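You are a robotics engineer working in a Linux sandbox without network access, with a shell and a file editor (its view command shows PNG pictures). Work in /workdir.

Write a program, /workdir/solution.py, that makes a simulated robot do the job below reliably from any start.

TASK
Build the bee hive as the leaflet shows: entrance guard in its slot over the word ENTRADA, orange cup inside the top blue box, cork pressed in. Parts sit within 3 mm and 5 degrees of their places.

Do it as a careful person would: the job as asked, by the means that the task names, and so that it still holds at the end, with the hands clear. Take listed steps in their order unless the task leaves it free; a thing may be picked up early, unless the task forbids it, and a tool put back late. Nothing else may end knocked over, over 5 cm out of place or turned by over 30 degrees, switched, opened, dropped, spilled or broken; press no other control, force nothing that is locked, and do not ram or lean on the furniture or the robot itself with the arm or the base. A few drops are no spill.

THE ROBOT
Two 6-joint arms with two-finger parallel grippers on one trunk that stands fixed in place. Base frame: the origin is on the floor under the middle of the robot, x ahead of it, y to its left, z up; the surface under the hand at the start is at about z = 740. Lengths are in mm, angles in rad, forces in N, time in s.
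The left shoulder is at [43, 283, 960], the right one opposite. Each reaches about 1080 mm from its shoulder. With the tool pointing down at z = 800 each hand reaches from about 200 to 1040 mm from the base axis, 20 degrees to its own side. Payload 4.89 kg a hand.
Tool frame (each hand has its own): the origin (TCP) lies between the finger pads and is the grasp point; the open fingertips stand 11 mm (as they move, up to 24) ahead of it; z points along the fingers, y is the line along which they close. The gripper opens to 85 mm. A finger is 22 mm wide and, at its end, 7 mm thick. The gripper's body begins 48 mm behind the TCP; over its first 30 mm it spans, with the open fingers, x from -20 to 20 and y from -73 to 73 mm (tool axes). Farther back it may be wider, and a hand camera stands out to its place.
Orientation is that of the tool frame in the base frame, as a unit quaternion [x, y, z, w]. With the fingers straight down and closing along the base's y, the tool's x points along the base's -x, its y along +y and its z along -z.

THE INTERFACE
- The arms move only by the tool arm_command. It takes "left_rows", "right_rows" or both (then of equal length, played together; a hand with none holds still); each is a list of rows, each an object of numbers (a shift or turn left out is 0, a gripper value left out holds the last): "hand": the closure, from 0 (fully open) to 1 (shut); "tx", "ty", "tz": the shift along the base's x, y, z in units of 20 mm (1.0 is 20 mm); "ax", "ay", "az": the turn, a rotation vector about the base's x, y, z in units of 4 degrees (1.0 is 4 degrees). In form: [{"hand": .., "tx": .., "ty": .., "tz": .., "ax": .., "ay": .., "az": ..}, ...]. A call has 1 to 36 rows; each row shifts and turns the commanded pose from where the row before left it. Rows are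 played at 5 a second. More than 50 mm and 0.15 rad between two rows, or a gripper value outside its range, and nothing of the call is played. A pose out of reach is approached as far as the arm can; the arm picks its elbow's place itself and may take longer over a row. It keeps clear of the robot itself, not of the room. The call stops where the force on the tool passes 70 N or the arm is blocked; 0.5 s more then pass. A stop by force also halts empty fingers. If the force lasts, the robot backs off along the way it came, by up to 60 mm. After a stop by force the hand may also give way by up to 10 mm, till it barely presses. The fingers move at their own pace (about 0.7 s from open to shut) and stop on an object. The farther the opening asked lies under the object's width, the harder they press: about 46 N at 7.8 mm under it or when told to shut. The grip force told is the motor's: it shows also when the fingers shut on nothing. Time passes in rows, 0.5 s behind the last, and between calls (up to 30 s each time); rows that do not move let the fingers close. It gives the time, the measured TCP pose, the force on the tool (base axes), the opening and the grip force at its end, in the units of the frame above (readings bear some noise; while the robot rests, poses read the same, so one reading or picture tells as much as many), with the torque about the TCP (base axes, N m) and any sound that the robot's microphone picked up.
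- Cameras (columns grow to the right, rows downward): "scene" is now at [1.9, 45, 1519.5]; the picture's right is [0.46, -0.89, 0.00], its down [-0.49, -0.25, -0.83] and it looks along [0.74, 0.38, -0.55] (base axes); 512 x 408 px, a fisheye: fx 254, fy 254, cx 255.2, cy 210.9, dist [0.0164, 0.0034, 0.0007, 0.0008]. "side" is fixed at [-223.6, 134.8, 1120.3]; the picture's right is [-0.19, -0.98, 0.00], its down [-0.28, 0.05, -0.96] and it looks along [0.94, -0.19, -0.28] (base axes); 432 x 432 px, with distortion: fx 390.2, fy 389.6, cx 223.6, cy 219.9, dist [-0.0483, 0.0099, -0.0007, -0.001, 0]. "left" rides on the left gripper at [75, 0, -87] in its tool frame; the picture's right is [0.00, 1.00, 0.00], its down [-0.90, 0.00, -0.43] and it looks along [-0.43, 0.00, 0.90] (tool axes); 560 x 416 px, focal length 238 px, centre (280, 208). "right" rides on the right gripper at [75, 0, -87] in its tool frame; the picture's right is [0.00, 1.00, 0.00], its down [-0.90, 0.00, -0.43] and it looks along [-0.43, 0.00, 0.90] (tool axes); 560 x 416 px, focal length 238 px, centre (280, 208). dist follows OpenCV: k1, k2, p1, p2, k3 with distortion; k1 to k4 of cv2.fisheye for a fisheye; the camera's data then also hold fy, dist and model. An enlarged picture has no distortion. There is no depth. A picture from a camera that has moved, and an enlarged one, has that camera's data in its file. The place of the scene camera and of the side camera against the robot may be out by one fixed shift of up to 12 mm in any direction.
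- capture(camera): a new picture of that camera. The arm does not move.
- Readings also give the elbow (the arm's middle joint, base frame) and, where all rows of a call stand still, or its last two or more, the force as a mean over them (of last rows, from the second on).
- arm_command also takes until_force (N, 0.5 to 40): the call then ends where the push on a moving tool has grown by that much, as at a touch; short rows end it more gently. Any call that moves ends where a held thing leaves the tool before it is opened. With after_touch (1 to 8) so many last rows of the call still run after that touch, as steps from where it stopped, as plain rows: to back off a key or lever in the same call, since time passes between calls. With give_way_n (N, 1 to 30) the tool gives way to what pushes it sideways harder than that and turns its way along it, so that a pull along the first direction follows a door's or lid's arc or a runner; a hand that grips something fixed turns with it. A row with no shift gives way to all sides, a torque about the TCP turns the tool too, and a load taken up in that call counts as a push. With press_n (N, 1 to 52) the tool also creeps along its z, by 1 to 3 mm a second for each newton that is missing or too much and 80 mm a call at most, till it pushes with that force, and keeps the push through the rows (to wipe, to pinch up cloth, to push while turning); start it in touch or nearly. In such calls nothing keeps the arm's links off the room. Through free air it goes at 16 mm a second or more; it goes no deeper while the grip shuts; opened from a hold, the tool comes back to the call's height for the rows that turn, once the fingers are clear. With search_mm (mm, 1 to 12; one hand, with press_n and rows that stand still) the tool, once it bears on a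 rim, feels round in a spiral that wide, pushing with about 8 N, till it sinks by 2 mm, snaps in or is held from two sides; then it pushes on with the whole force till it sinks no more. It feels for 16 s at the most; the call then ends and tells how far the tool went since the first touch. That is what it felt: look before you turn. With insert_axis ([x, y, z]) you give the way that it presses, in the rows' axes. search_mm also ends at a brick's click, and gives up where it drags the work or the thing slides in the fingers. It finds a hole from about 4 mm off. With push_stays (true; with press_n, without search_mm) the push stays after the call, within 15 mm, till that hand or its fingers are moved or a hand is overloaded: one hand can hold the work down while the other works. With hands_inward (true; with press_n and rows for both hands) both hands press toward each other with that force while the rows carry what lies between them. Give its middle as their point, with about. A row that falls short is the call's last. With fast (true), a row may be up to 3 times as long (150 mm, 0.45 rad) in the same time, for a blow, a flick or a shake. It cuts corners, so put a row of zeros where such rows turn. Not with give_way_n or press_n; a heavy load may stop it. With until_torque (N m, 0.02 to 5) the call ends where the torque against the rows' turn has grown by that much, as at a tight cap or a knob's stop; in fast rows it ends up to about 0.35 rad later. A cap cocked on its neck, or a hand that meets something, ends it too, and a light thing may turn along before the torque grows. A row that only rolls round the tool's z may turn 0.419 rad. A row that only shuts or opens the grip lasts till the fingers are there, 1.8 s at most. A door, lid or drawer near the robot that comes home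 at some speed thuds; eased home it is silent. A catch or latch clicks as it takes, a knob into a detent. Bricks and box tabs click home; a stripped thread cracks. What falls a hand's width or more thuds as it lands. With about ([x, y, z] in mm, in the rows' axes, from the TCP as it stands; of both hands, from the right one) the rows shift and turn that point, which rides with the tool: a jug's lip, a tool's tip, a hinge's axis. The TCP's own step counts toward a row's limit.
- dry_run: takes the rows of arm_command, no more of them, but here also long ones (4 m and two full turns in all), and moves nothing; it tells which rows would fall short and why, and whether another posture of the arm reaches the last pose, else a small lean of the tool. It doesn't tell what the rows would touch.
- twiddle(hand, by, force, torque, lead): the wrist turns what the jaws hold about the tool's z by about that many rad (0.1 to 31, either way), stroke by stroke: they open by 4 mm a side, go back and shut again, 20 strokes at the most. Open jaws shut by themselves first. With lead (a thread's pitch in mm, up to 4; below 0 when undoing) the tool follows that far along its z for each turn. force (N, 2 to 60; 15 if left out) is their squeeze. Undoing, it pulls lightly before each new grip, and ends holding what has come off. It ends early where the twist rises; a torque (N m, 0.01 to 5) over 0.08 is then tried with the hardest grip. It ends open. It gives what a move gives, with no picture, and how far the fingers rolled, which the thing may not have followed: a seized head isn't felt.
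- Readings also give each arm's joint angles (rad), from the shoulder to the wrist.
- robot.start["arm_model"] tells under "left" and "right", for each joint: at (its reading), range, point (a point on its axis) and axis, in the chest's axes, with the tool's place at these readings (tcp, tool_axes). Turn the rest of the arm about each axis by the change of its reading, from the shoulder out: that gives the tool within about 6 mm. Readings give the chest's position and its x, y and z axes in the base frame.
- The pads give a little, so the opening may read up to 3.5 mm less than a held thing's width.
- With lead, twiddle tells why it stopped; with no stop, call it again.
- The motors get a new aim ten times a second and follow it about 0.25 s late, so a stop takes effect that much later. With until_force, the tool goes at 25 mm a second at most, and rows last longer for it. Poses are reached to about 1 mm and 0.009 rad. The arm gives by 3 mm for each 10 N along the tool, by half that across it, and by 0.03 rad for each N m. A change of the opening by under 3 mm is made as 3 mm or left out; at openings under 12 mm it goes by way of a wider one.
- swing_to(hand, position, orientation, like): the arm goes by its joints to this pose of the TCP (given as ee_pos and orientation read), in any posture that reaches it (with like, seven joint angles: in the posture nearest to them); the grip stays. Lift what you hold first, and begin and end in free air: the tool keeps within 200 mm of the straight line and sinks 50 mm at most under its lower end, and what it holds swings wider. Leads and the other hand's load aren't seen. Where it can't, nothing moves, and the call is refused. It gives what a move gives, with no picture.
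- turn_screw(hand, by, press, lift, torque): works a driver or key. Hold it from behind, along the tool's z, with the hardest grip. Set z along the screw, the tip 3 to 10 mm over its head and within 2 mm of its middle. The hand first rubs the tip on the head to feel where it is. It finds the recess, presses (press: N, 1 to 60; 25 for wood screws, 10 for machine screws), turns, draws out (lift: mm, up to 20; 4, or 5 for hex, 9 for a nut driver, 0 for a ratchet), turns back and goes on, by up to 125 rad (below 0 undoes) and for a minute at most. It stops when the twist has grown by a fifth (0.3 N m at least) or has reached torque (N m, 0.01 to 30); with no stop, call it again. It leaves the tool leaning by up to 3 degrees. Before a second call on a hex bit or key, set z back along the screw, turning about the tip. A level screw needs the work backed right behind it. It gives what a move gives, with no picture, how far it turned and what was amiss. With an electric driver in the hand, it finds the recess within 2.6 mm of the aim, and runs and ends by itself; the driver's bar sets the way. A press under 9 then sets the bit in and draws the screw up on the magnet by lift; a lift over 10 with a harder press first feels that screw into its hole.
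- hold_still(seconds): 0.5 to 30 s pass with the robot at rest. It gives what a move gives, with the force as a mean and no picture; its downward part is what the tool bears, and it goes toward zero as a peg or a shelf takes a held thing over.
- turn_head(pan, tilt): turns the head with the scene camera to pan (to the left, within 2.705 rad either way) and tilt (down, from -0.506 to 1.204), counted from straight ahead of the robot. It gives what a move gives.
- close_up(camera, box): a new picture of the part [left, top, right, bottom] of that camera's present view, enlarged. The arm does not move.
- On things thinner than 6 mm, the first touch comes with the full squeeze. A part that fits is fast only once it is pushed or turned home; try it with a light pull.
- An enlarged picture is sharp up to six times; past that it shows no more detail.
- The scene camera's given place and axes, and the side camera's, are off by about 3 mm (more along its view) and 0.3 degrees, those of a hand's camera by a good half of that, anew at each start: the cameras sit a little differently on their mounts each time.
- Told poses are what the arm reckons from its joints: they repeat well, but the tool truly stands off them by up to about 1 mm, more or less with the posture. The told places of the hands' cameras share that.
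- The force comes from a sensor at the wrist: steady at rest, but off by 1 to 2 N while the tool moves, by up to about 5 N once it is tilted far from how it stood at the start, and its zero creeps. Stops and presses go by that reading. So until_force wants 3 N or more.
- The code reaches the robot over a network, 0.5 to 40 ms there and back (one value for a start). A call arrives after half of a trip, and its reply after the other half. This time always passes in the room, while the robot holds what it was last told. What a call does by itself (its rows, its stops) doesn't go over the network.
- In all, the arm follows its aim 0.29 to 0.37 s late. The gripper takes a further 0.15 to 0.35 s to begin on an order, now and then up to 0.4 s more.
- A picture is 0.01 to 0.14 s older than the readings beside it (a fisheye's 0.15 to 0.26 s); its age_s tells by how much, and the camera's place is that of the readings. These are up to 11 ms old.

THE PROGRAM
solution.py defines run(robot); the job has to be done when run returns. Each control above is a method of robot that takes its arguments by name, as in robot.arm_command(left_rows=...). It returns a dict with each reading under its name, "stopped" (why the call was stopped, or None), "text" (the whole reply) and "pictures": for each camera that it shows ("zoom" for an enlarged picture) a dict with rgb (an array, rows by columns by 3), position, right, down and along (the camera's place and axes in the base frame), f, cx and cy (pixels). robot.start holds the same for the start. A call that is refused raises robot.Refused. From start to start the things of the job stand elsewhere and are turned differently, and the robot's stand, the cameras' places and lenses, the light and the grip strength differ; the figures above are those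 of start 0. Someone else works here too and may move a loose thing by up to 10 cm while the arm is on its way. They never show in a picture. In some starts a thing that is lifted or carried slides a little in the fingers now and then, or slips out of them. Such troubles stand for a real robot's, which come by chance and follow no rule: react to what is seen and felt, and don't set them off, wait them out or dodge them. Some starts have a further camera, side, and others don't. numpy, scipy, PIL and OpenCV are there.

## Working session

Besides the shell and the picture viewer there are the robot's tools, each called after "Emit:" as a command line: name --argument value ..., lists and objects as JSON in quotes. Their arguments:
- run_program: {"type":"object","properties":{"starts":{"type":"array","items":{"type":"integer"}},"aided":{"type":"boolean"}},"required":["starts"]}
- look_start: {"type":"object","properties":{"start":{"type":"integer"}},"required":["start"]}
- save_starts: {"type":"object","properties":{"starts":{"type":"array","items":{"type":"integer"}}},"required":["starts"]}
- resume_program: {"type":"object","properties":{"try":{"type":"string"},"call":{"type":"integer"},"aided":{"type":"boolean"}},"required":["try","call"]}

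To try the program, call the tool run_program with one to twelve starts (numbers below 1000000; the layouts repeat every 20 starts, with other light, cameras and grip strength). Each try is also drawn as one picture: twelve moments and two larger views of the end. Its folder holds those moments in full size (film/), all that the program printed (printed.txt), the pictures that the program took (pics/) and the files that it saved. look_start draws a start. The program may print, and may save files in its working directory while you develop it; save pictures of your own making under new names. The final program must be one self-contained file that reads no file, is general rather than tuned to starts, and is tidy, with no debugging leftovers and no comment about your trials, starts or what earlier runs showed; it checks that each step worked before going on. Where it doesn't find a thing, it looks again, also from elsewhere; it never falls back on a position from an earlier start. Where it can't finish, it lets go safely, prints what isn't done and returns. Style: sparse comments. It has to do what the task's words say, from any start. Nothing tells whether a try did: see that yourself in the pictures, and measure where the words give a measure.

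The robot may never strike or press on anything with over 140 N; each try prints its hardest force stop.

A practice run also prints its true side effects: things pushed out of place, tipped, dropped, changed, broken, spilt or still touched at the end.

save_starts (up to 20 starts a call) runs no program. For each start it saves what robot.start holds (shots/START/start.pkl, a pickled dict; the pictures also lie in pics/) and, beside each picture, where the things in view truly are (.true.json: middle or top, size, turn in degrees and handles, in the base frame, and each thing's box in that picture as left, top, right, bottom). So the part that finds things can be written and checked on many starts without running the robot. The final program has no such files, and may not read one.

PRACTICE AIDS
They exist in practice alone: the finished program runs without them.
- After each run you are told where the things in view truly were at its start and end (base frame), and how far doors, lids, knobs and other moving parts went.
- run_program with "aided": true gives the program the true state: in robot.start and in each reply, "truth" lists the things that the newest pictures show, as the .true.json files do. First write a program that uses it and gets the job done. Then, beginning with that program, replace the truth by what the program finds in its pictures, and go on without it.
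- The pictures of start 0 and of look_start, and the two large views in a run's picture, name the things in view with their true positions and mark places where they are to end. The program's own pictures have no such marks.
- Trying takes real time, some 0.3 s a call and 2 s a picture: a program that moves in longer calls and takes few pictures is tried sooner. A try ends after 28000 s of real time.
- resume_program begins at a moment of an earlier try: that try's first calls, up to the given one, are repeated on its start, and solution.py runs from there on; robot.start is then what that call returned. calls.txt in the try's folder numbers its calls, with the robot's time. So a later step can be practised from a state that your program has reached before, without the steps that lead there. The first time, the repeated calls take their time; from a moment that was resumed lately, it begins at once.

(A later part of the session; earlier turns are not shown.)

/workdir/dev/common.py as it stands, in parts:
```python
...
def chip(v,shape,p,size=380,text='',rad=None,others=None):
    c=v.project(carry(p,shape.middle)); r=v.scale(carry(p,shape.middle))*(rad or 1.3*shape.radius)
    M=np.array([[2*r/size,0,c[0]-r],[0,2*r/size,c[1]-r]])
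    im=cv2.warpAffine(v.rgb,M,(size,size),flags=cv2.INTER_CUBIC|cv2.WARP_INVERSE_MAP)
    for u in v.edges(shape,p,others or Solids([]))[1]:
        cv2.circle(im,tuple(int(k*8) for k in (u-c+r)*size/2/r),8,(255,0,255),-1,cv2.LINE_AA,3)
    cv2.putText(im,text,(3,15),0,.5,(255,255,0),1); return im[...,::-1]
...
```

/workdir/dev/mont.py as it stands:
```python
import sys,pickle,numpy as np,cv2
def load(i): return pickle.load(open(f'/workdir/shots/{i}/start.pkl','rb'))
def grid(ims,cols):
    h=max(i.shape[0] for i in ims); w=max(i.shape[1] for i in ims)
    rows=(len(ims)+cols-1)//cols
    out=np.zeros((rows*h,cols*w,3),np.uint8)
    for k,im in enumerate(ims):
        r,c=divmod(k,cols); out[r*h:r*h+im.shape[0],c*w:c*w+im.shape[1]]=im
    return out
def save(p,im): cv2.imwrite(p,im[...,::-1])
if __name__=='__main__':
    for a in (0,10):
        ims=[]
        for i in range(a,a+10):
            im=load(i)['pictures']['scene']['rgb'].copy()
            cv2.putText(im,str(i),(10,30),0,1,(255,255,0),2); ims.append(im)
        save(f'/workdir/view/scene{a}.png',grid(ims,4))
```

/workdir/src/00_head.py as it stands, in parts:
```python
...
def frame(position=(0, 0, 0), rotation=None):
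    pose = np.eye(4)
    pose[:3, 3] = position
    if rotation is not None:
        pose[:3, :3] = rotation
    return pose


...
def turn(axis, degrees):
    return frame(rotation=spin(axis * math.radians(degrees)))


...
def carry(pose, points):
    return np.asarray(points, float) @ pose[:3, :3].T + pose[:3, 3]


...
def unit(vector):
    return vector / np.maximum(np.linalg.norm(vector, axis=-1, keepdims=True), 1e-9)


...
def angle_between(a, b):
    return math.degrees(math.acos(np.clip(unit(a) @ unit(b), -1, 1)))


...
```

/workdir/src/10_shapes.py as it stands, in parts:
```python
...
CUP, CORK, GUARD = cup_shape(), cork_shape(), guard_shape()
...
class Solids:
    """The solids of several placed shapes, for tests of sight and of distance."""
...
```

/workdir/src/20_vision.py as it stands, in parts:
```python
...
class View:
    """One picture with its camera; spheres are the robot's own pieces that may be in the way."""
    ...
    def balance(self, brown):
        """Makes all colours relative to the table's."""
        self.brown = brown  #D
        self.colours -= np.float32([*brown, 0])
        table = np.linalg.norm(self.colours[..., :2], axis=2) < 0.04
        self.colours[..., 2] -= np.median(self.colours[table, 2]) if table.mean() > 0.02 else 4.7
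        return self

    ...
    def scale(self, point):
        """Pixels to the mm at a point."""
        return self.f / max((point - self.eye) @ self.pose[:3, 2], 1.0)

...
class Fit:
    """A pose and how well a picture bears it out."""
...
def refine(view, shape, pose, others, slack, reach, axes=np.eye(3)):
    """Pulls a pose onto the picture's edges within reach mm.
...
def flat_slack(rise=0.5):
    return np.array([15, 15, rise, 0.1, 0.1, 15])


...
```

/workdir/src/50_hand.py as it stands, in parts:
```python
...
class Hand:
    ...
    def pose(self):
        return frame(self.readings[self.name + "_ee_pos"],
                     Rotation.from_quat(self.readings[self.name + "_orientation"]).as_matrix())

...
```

View /workdir/view/a.png

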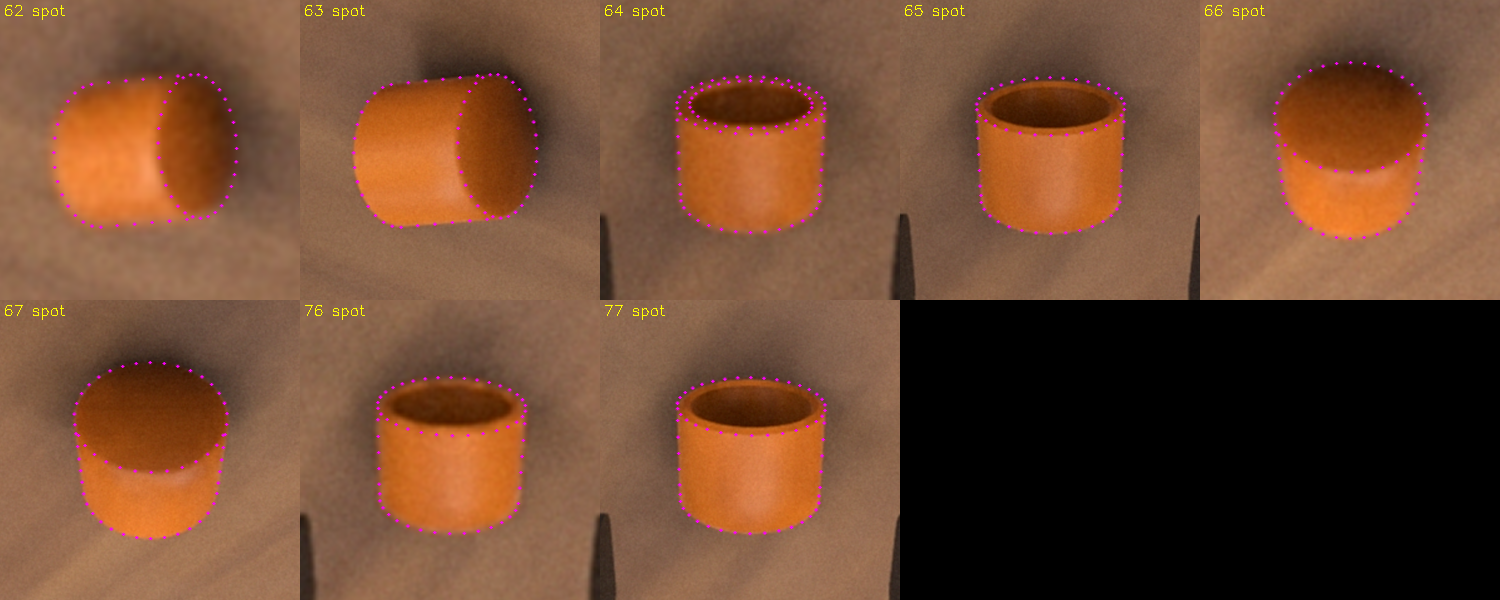

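```bash
cd /workdir && cat > dev/q5.py <<'EOF'
exec(open('/workdir/dev/common.py').read())
import os
cache='/workdir/view/lying.pkl'
if not os.path.exists(cache):
    D=[]
    for d in sorted(glob.glob('/workdir/runs/02*')):
        if not os.path.exists(d+'/views.pkl'): continue
        try: V=pickle.load(open(d+'/views.pkl','rb'))
        except Exception: continue
        n=0
        for k,(a,b,v,p) in enumerate(V):
            if a in ('spot','between') and b in ('cup','cork') and angle_between(p[:3,2],Z)>60 and p[2,3]<790:
                n+=1
                if n<=16: D.append((d[14:],k+1,a,b,v,p))
    pickle.dump(D,open(cache,'wb'))
D=pickle.load(open(cache,'rb'))
def mk(v):
    P=v['pose']; pic=dict(rgb=v['rgb'],f=v['f'],cx=v['centre'][0]+.5,cy=v['centre'][1]+.5,position=P[:3,3],right=P[:3,0],down=P[:3,1],along=P[:3,2])
    return View(pic,spheres=v['spheres']).balance(v['brown'])
if __name__=='__main__':
  ims=[]
  for run,k,a,b,v,p in D:
    if b!=sys.argv[1]: continue
    s=CUP if b=='cup' else CORK; w=mk(v); N=Solids([])
    if Fit(w,s,p,N).edge<0.6: continue
    F=frame(s.middle)@turn(X,180)@frame(-s.middle); out=[]
    for slack in (flat_slack(0.8),np.array([15,15,0.8,4,4,15])):
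        fs=[refine(w,s,q,N,slack,4) for q in (p,p@F)]
        out.append(' '.join(f"e{f.edge:.2f} c{f.colour:.2f} m{f.merit:5.1f} t{angle_between(f.pose[:3,2],Z):5.1f}" for f in fs))
    face=unit(w.eye-carry(p,s.middle))@p[:3,2]
    print(len(ims),run,k,a[:4],f'sc{w.scale(p[:3,3]):.1f} face{face:+.2f}',' | '.join(out))
    ims.append(chip(w,s,p,150,f'{len(ims)}',rad=1.4*s.radius))
  cv2.imwrite('/workdir/view/a.png',grid(ims,10))
EOF
python3 dev/q5.py cup
```

```text
0 021_start65 126 spot sc0.8 face+0.07 e0.96 c0.73 m 15.0 t 90.0 e0.95 c0.72 m 14.7 t 90.0 | e0.97 c0.73 m 15.3 t 91.2 e0.95 c0.72 m 14.8 t 89.0
1 021_start65 127 spot sc3.2 face+0.07 e0.88 c0.64 m 23.0 t 89.9 e0.87 c0.64 m 16.7 t 90.1 | e0.87 c0.64 m 23.0 t 89.7 e0.87 c0.64 m 17.0 t 90.3
2 021_start65 129 spot sc1.7 face-0.85 e0.94 c0.90 m 19.8 t 90.0 e0.52 c0.85 m-98.6 t 90.0 | e0.97 c0.90 m 21.3 t 88.5 e0.52 c0.87 m-98.6 t 88.3
3 021_start65 130 spot sc3.5 face-0.85 e0.86 c0.91 m 17.3 t 90.0 e0.42 c0.91 m-98.7 t 90.1 | e0.95 c0.91 m 21.3 t 88.2 e0.43 c0.91 m-98.7 t 90.9
4 021_start65 131 spot sc1.3 face+0.45 e0.87 c0.71 m 24.3 t 90.0 e0.91 c0.67 m 18.2 t 90.0 | e0.85 c0.70 m 22.5 t 90.4 e0.93 c0.65 m 19.0 t 85.3
5 021_start65 132 spot sc3.1 face+0.45 e0.92 c0.55 m 35.2 t 89.9 e0.94 c0.53 m 20.3 t 90.1 | e0.92 c0.55 m 35.7 t 89.5 e0.76 c0.54 m 11.9 t 85.5
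6 021_start65 133 betw sc4.4 face+0.61 e0.97 c0.65 m 42.4 t 89.8 e0.97 c0.60 m 22.3 t 90.2 | e0.99 c0.65 m 43.6 t 89.2 e0.88 c0.58 m 18.0 t 86.6
7 021_start65 136 spot sc1.5 face+0.85 e0.89 c0.84 m 32.5 t 90.0 e0.95 c0.84 m 19.8 t 90.0 | e0.94 c0.85 m 36.7 t 88.5 e0.96 c0.83 m 20.2 t 90.5
8 021_start65 137 spot sc3.0 face+0.85 e0.98 c0.89 m 42.8 t 89.9 e0.99 c0.88 m 22.8 t 90.0 | e0.99 c0.89 m 42.9 t 89.6 e0.89 c0.87 m 18.6 t 85.6
9 021_start65 139 betw sc4.2 face+0.98 e0.95 c0.23 m-98.8 t 89.9 e0.99 c0.24 m-98.8 t 90.1 | e0.95 c0.23 m-98.8 t 90.0 e0.99 c0.24 m-98.8 t 90.0
10 022_start67 168 spot sc0.9 face-0.08 e0.91 c0.65 m 14.4 t 90.0 e0.89 c0.65 m 13.9 t 90.0 | e0.93 c0.65 m 14.6 t 88.6 e0.94 c0.65 m 15.0 t 92.0
11 022_start67 169 spot sc3.1 face-0.08 e0.66 c0.56 m  7.2 t 90.0 e0.60 c0.56 m  4.9 t 90.0 | e0.78 c0.56 m 12.7 t 92.3 e0.78 c0.56 m 17.8 t 87.6
12 022_start67 173 spot sc0.8 face+0.26 e0.90 c0.66 m 15.9 t 90.0 e0.90 c0.66 m 14.1 t 90.0 | e0.91 c0.66 m 16.1 t 91.3 e0.92 c0.66 m 14.8 t 87.9
13 022_start67 174 spot sc3.3 face-0.26 e0.75 c0.53 m 11.3 t 90.0 e0.40 c0.53 m-99.1 t 90.0 | e0.88 c0.53 m 17.2 t 92.2 e0.50 c0.53 m-99.0 t 87.6
14 022_start67 179 spot sc1.4 face+0.85 e0.88 c0.87 m 31.8 t 90.1 e0.89 c0.88 m 17.5 t 89.9 | e0.92 c0.87 m 34.8 t 91.5 e0.97 c0.87 m 21.0 t 87.7
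15 022_start67 180 spot sc3.0 face+0.85 e0.83 c0.92 m 28.1 t 90.2 e0.88 c0.93 m 17.8 t 89.8 | e0.94 c0.93 m 39.0 t 92.0 e0.88 c0.92 m 18.0 t 83.0
16 022_start67 183 betw sc4.2 face+0.99 e0.90 c0.81 m 31.4 t 90.2 e0.85 c0.40 m 10.3 t 89.8 | e0.93 c0.69 m 35.4 t 92.2 e0.97 c0.70 m 18.6 t 87.7
17 022_start68 143 spot sc0.9 face-0.14 e0.93 c0.79 m 15.2 t 90.0 e0.89 c0.78 m 14.7 t 90.0 | e0.93 c0.79 m 15.1 t 89.9 e0.92 c0.78 m 14.1 t 95.2
18 022_start68 144 spot sc3.2 face-0.14 e0.74 c0.71 m 11.6 t 90.0 e0.59 c0.71 m  3.8 t 90.0 | e0.85 c0.71 m 16.5 t 91.6 e0.73 c0.69 m 15.7 t 87.6
19 022_start68 148 spot sc1.4 face-0.41 e0.96 c0.85 m 20.7 t 90.0 e0.65 c0.85 m  8.7 t 90.0 | e0.96 c0.85 m 20.8 t 89.6 e0.65 c0.85 m  8.7 t 88.8
20 022_start68 149 spot sc3.3 face-0.41 e0.92 c0.86 m 20.7 t 90.1 e0.55 c0.86 m-98.6 t 89.9 | e0.93 c0.86 m 21.2 t 90.8 e0.54 c0.85 m-98.6 t 89.4
21 022_start68 151 betw sc4.8 face-0.56 e0.90 c0.81 m 19.3 t 90.1 e0.50 c0.82 m-98.7 t 89.9 | e0.91 c0.81 m 19.4 t 90.4 e0.51 c0.85 m-98.6 t 86.9
22 022_start72 156 spot sc0.9 face+0.20 e0.90 c0.67 m 16.7 t 90.0 e0.91 c0.68 m 15.4 t 90.0 | e0.92 c0.67 m 16.8 t 92.5 e0.93 c0.68 m 15.9 t 87.1
23 022_start72 157 spot sc3.2 face-0.19 e0.87 c0.58 m 17.5 t 90.0 e0.59 c0.58 m  3.6 t 89.9 | e0.87 c0.58 m 17.6 t 90.1 e0.62 c0.58 m  6.8 t 88.8
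24 022_start72 161 spot sc1.4 face+0.86 e0.91 c0.85 m 34.2 t 90.0 e0.95 c0.85 m 20.1 t 90.0 | e0.92 c0.85 m 34.9 t 89.2 e0.95 c0.85 m 19.9 t 90.1
25 022_start72 162 spot sc3.0 face+0.86 e0.93 c0.81 m 37.7 t 90.0 e0.97 c0.80 m 21.9 t 90.0 | e0.92 c0.81 m 36.6 t 89.7 e0.88 c0.77 m 18.1 t 85.5
26 022_start72 164 betw sc4.2 face+0.99 e0.92 c0.49 m 29.4 t 90.0 e1.00 c0.49 m 15.4 t 90.0 | e0.92 c0.49 m 29.6 t 90.1 e1.00 c0.51 m 15.7 t 89.9
27 022_start79 253 spot sc0.8 face+0.25 e0.93 c0.68 m 16.9 t 90.0 e0.96 c0.68 m 15.8 t 90.0 | e0.95 c0.68 m 17.7 t 88.7 e0.96 c0.68 m 15.9 t 90.0
28 022_start79 254 spot sc3.3 face-0.25 e0.79 c0.51 m 13.0 t 90.0 e0.54 c0.51 m-99.0 t 90.0 | e0.89 c0.51 m 17.4 t 91.9 e0.52 c0.52 m-99.0 t 87.5
29 022_start79 257 spot sc1.3 face-0.14 e0.85 c0.69 m 14.4 t 90.0 e0.69 c0.71 m  9.0 t 90.0 | e0.93 c0.69 m 16.3 t 85.6 e0.96 c0.69 m 17.6 t 94.7
30 022_start79 258 spot sc3.1 face+0.15 e0.82 c0.57 m 22.0 t 90.0 e0.93 c0.57 m 19.9 t 90.0 | e0.85 c0.57 m 22.9 t 92.0 e0.88 c0.56 m 16.9 t 87.9
31 023_start73 95 spot sc1.4 face+0.85 e0.90 c0.89 m 33.0 t 90.0 e0.92 c0.90 m 18.9 t 90.0 | e0.91 c0.88 m 34.3 t 90.2 e0.90 c0.90 m 18.1 t 89.1
32 023_start73 96 spot sc3.0 face+0.85 e0.88 c0.93 m 32.2 t 90.1 e0.93 c0.93 m 20.5 t 89.9 | e0.89 c0.92 m 33.4 t 90.8 e0.89 c0.92 m 18.5 t 84.1
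33 023_start73 97 betw sc4.3 face+0.98 e0.92 c0.43 m 28.7 t 90.1 e0.93 c0.43 m 13.2 t 89.9 | e0.94 c0.38 m 27.8 t 90.8 e0.98 c0.38 m 14.6 t 89.1
34 027_start1008 62 spot sc0.7 face-0.51 e0.94 c0.80 m 14.9 t 90.0 e0.77 c0.80 m 11.6 t 90.0 | e0.94 c0.80 m 14.9 t 89.7 e0.80 c0.80 m 12.9 t 87.0
35 027_start1008 63 spot sc3.2 face-0.52 e0.86 c0.81 m 17.8 t 90.0 e0.52 c0.83 m-98.6 t 90.0 | e0.86 c0.81 m 17.8 t 90.5 e0.49 c0.81 m-98.7 t 86.7
36 027_start1008 64 spot sc1.3 face+0.45 e0.74 c0.90 m 14.9 t 90.1 e0.88 c0.90 m 16.9 t 90.0 | e0.85 c0.90 m 20.8 t 95.3 e0.91 c0.90 m 18.4 t 86.0
37 027_start1008 65 spot sc3.3 face-0.45 e0.85 c0.84 m 17.6 t 90.0 e0.64 c0.84 m  9.1 t 90.0 | e0.94 c0.84 m 22.1 t 88.2 e0.89 c0.84 m 34.2 t 92.1
38 027_start1008 66 spot sc1.6 face-0.74 e0.94 c0.95 m 20.1 t 90.0 e0.68 c0.95 m 12.1 t 90.0 | e0.95 c0.95 m 20.3 t 90.1 e0.69 c0.95 m 13.5 t 90.5
39 027_start1008 67 spot sc3.4 face-0.74 e0.91 c0.93 m 19.4 t 90.0 e0.52 c0.93 m-98.5 t 90.0 | e0.91 c0.93 m 19.4 t 89.9 e0.45 c0.93 m-98.6 t 88.2
40 027_start1008 68 spot sc1.3 face+0.45 e0.74 c0.88 m 14.4 t 90.0 e0.87 c0.88 m 16.7 t 90.0 | e0.86 c0.88 m 21.1 t 95.3 e0.93 c0.87 m 18.9 t 83.2
41 027_start1008 69 spot sc3.3 face-0.45 e0.87 c0.84 m 18.3 t 90.0 e0.66 c0.84 m 10.7 t 90.1 | e0.95 c0.84 m 22.3 t 88.8 e0.88 c0.84 m 32.6 t 92.0
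42 027_start1008 70 spot sc1.5 face-0.74 e0.97 c0.94 m 21.5 t 90.0 e0.66 c0.94 m 10.4 t 90.0 | e0.97 c0.94 m 21.5 t 89.8 e0.67 c0.94 m 11.1 t 90.6
43 027_start1008 71 spot sc3.4 face-0.74 e0.90 c0.93 m 18.9 t 90.0 e0.51 c0.93 m-98.6 t 90.0 | e0.91 c0.93 m 19.2 t 90.3 e0.41 c0.93 m-98.7 t 88.5
44 027_start1008 72 spot sc1.3 face+0.44 e0.73 c0.88 m 14.2 t 90.0 e0.84 c0.88 m 15.5 t 90.0 | e0.84 c0.88 m 19.9 t 95.4 e0.93 c0.87 m 19.0 t 82.9
45 027_start1008 73 spot sc3.3 face-0.44 e0.88 c0.80 m 19.0 t 89.9 e0.67 c0.81 m 11.6 t 90.1 | e0.95 c0.80 m 22.5 t 88.8 e0.88 c0.81 m 33.3 t 92.0
46 027_start1008 74 spot sc1.5 face-0.74 e0.95 c0.95 m 20.6 t 90.0 e0.71 c0.95 m 14.8 t 90.0 | e0.95 c0.95 m 20.7 t 89.8 e0.65 c0.94 m  9.3 t 86.4
47 027_start1008 75 spot sc3.4 face-0.74 e0.93 c0.92 m 20.1 t 90.0 e0.53 c0.93 m-98.5 t 90.0 | e0.92 c0.92 m 19.8 t 90.2 e0.43 c0.93 m-98.6 t 89.2
48 027_start1008 76 spot sc1.4 face-0.45 e0.86 c0.90 m 16.2 t 90.0 e0.72 c0.90 m 13.5 t 90.0 | e0.92 c0.89 m 18.8 t 85.7 e0.82 c0.90 m 19.4 t 95.0
49 027_start1008 77 spot sc3.3 face-0.45 e0.89 c0.84 m 19.7 t 89.9 e0.67 c0.84 m 12.3 t 90.2 | e0.95 c0.84 m 22.5 t 88.8 e0.89 c0.84 m 34.2 t 92.0
```

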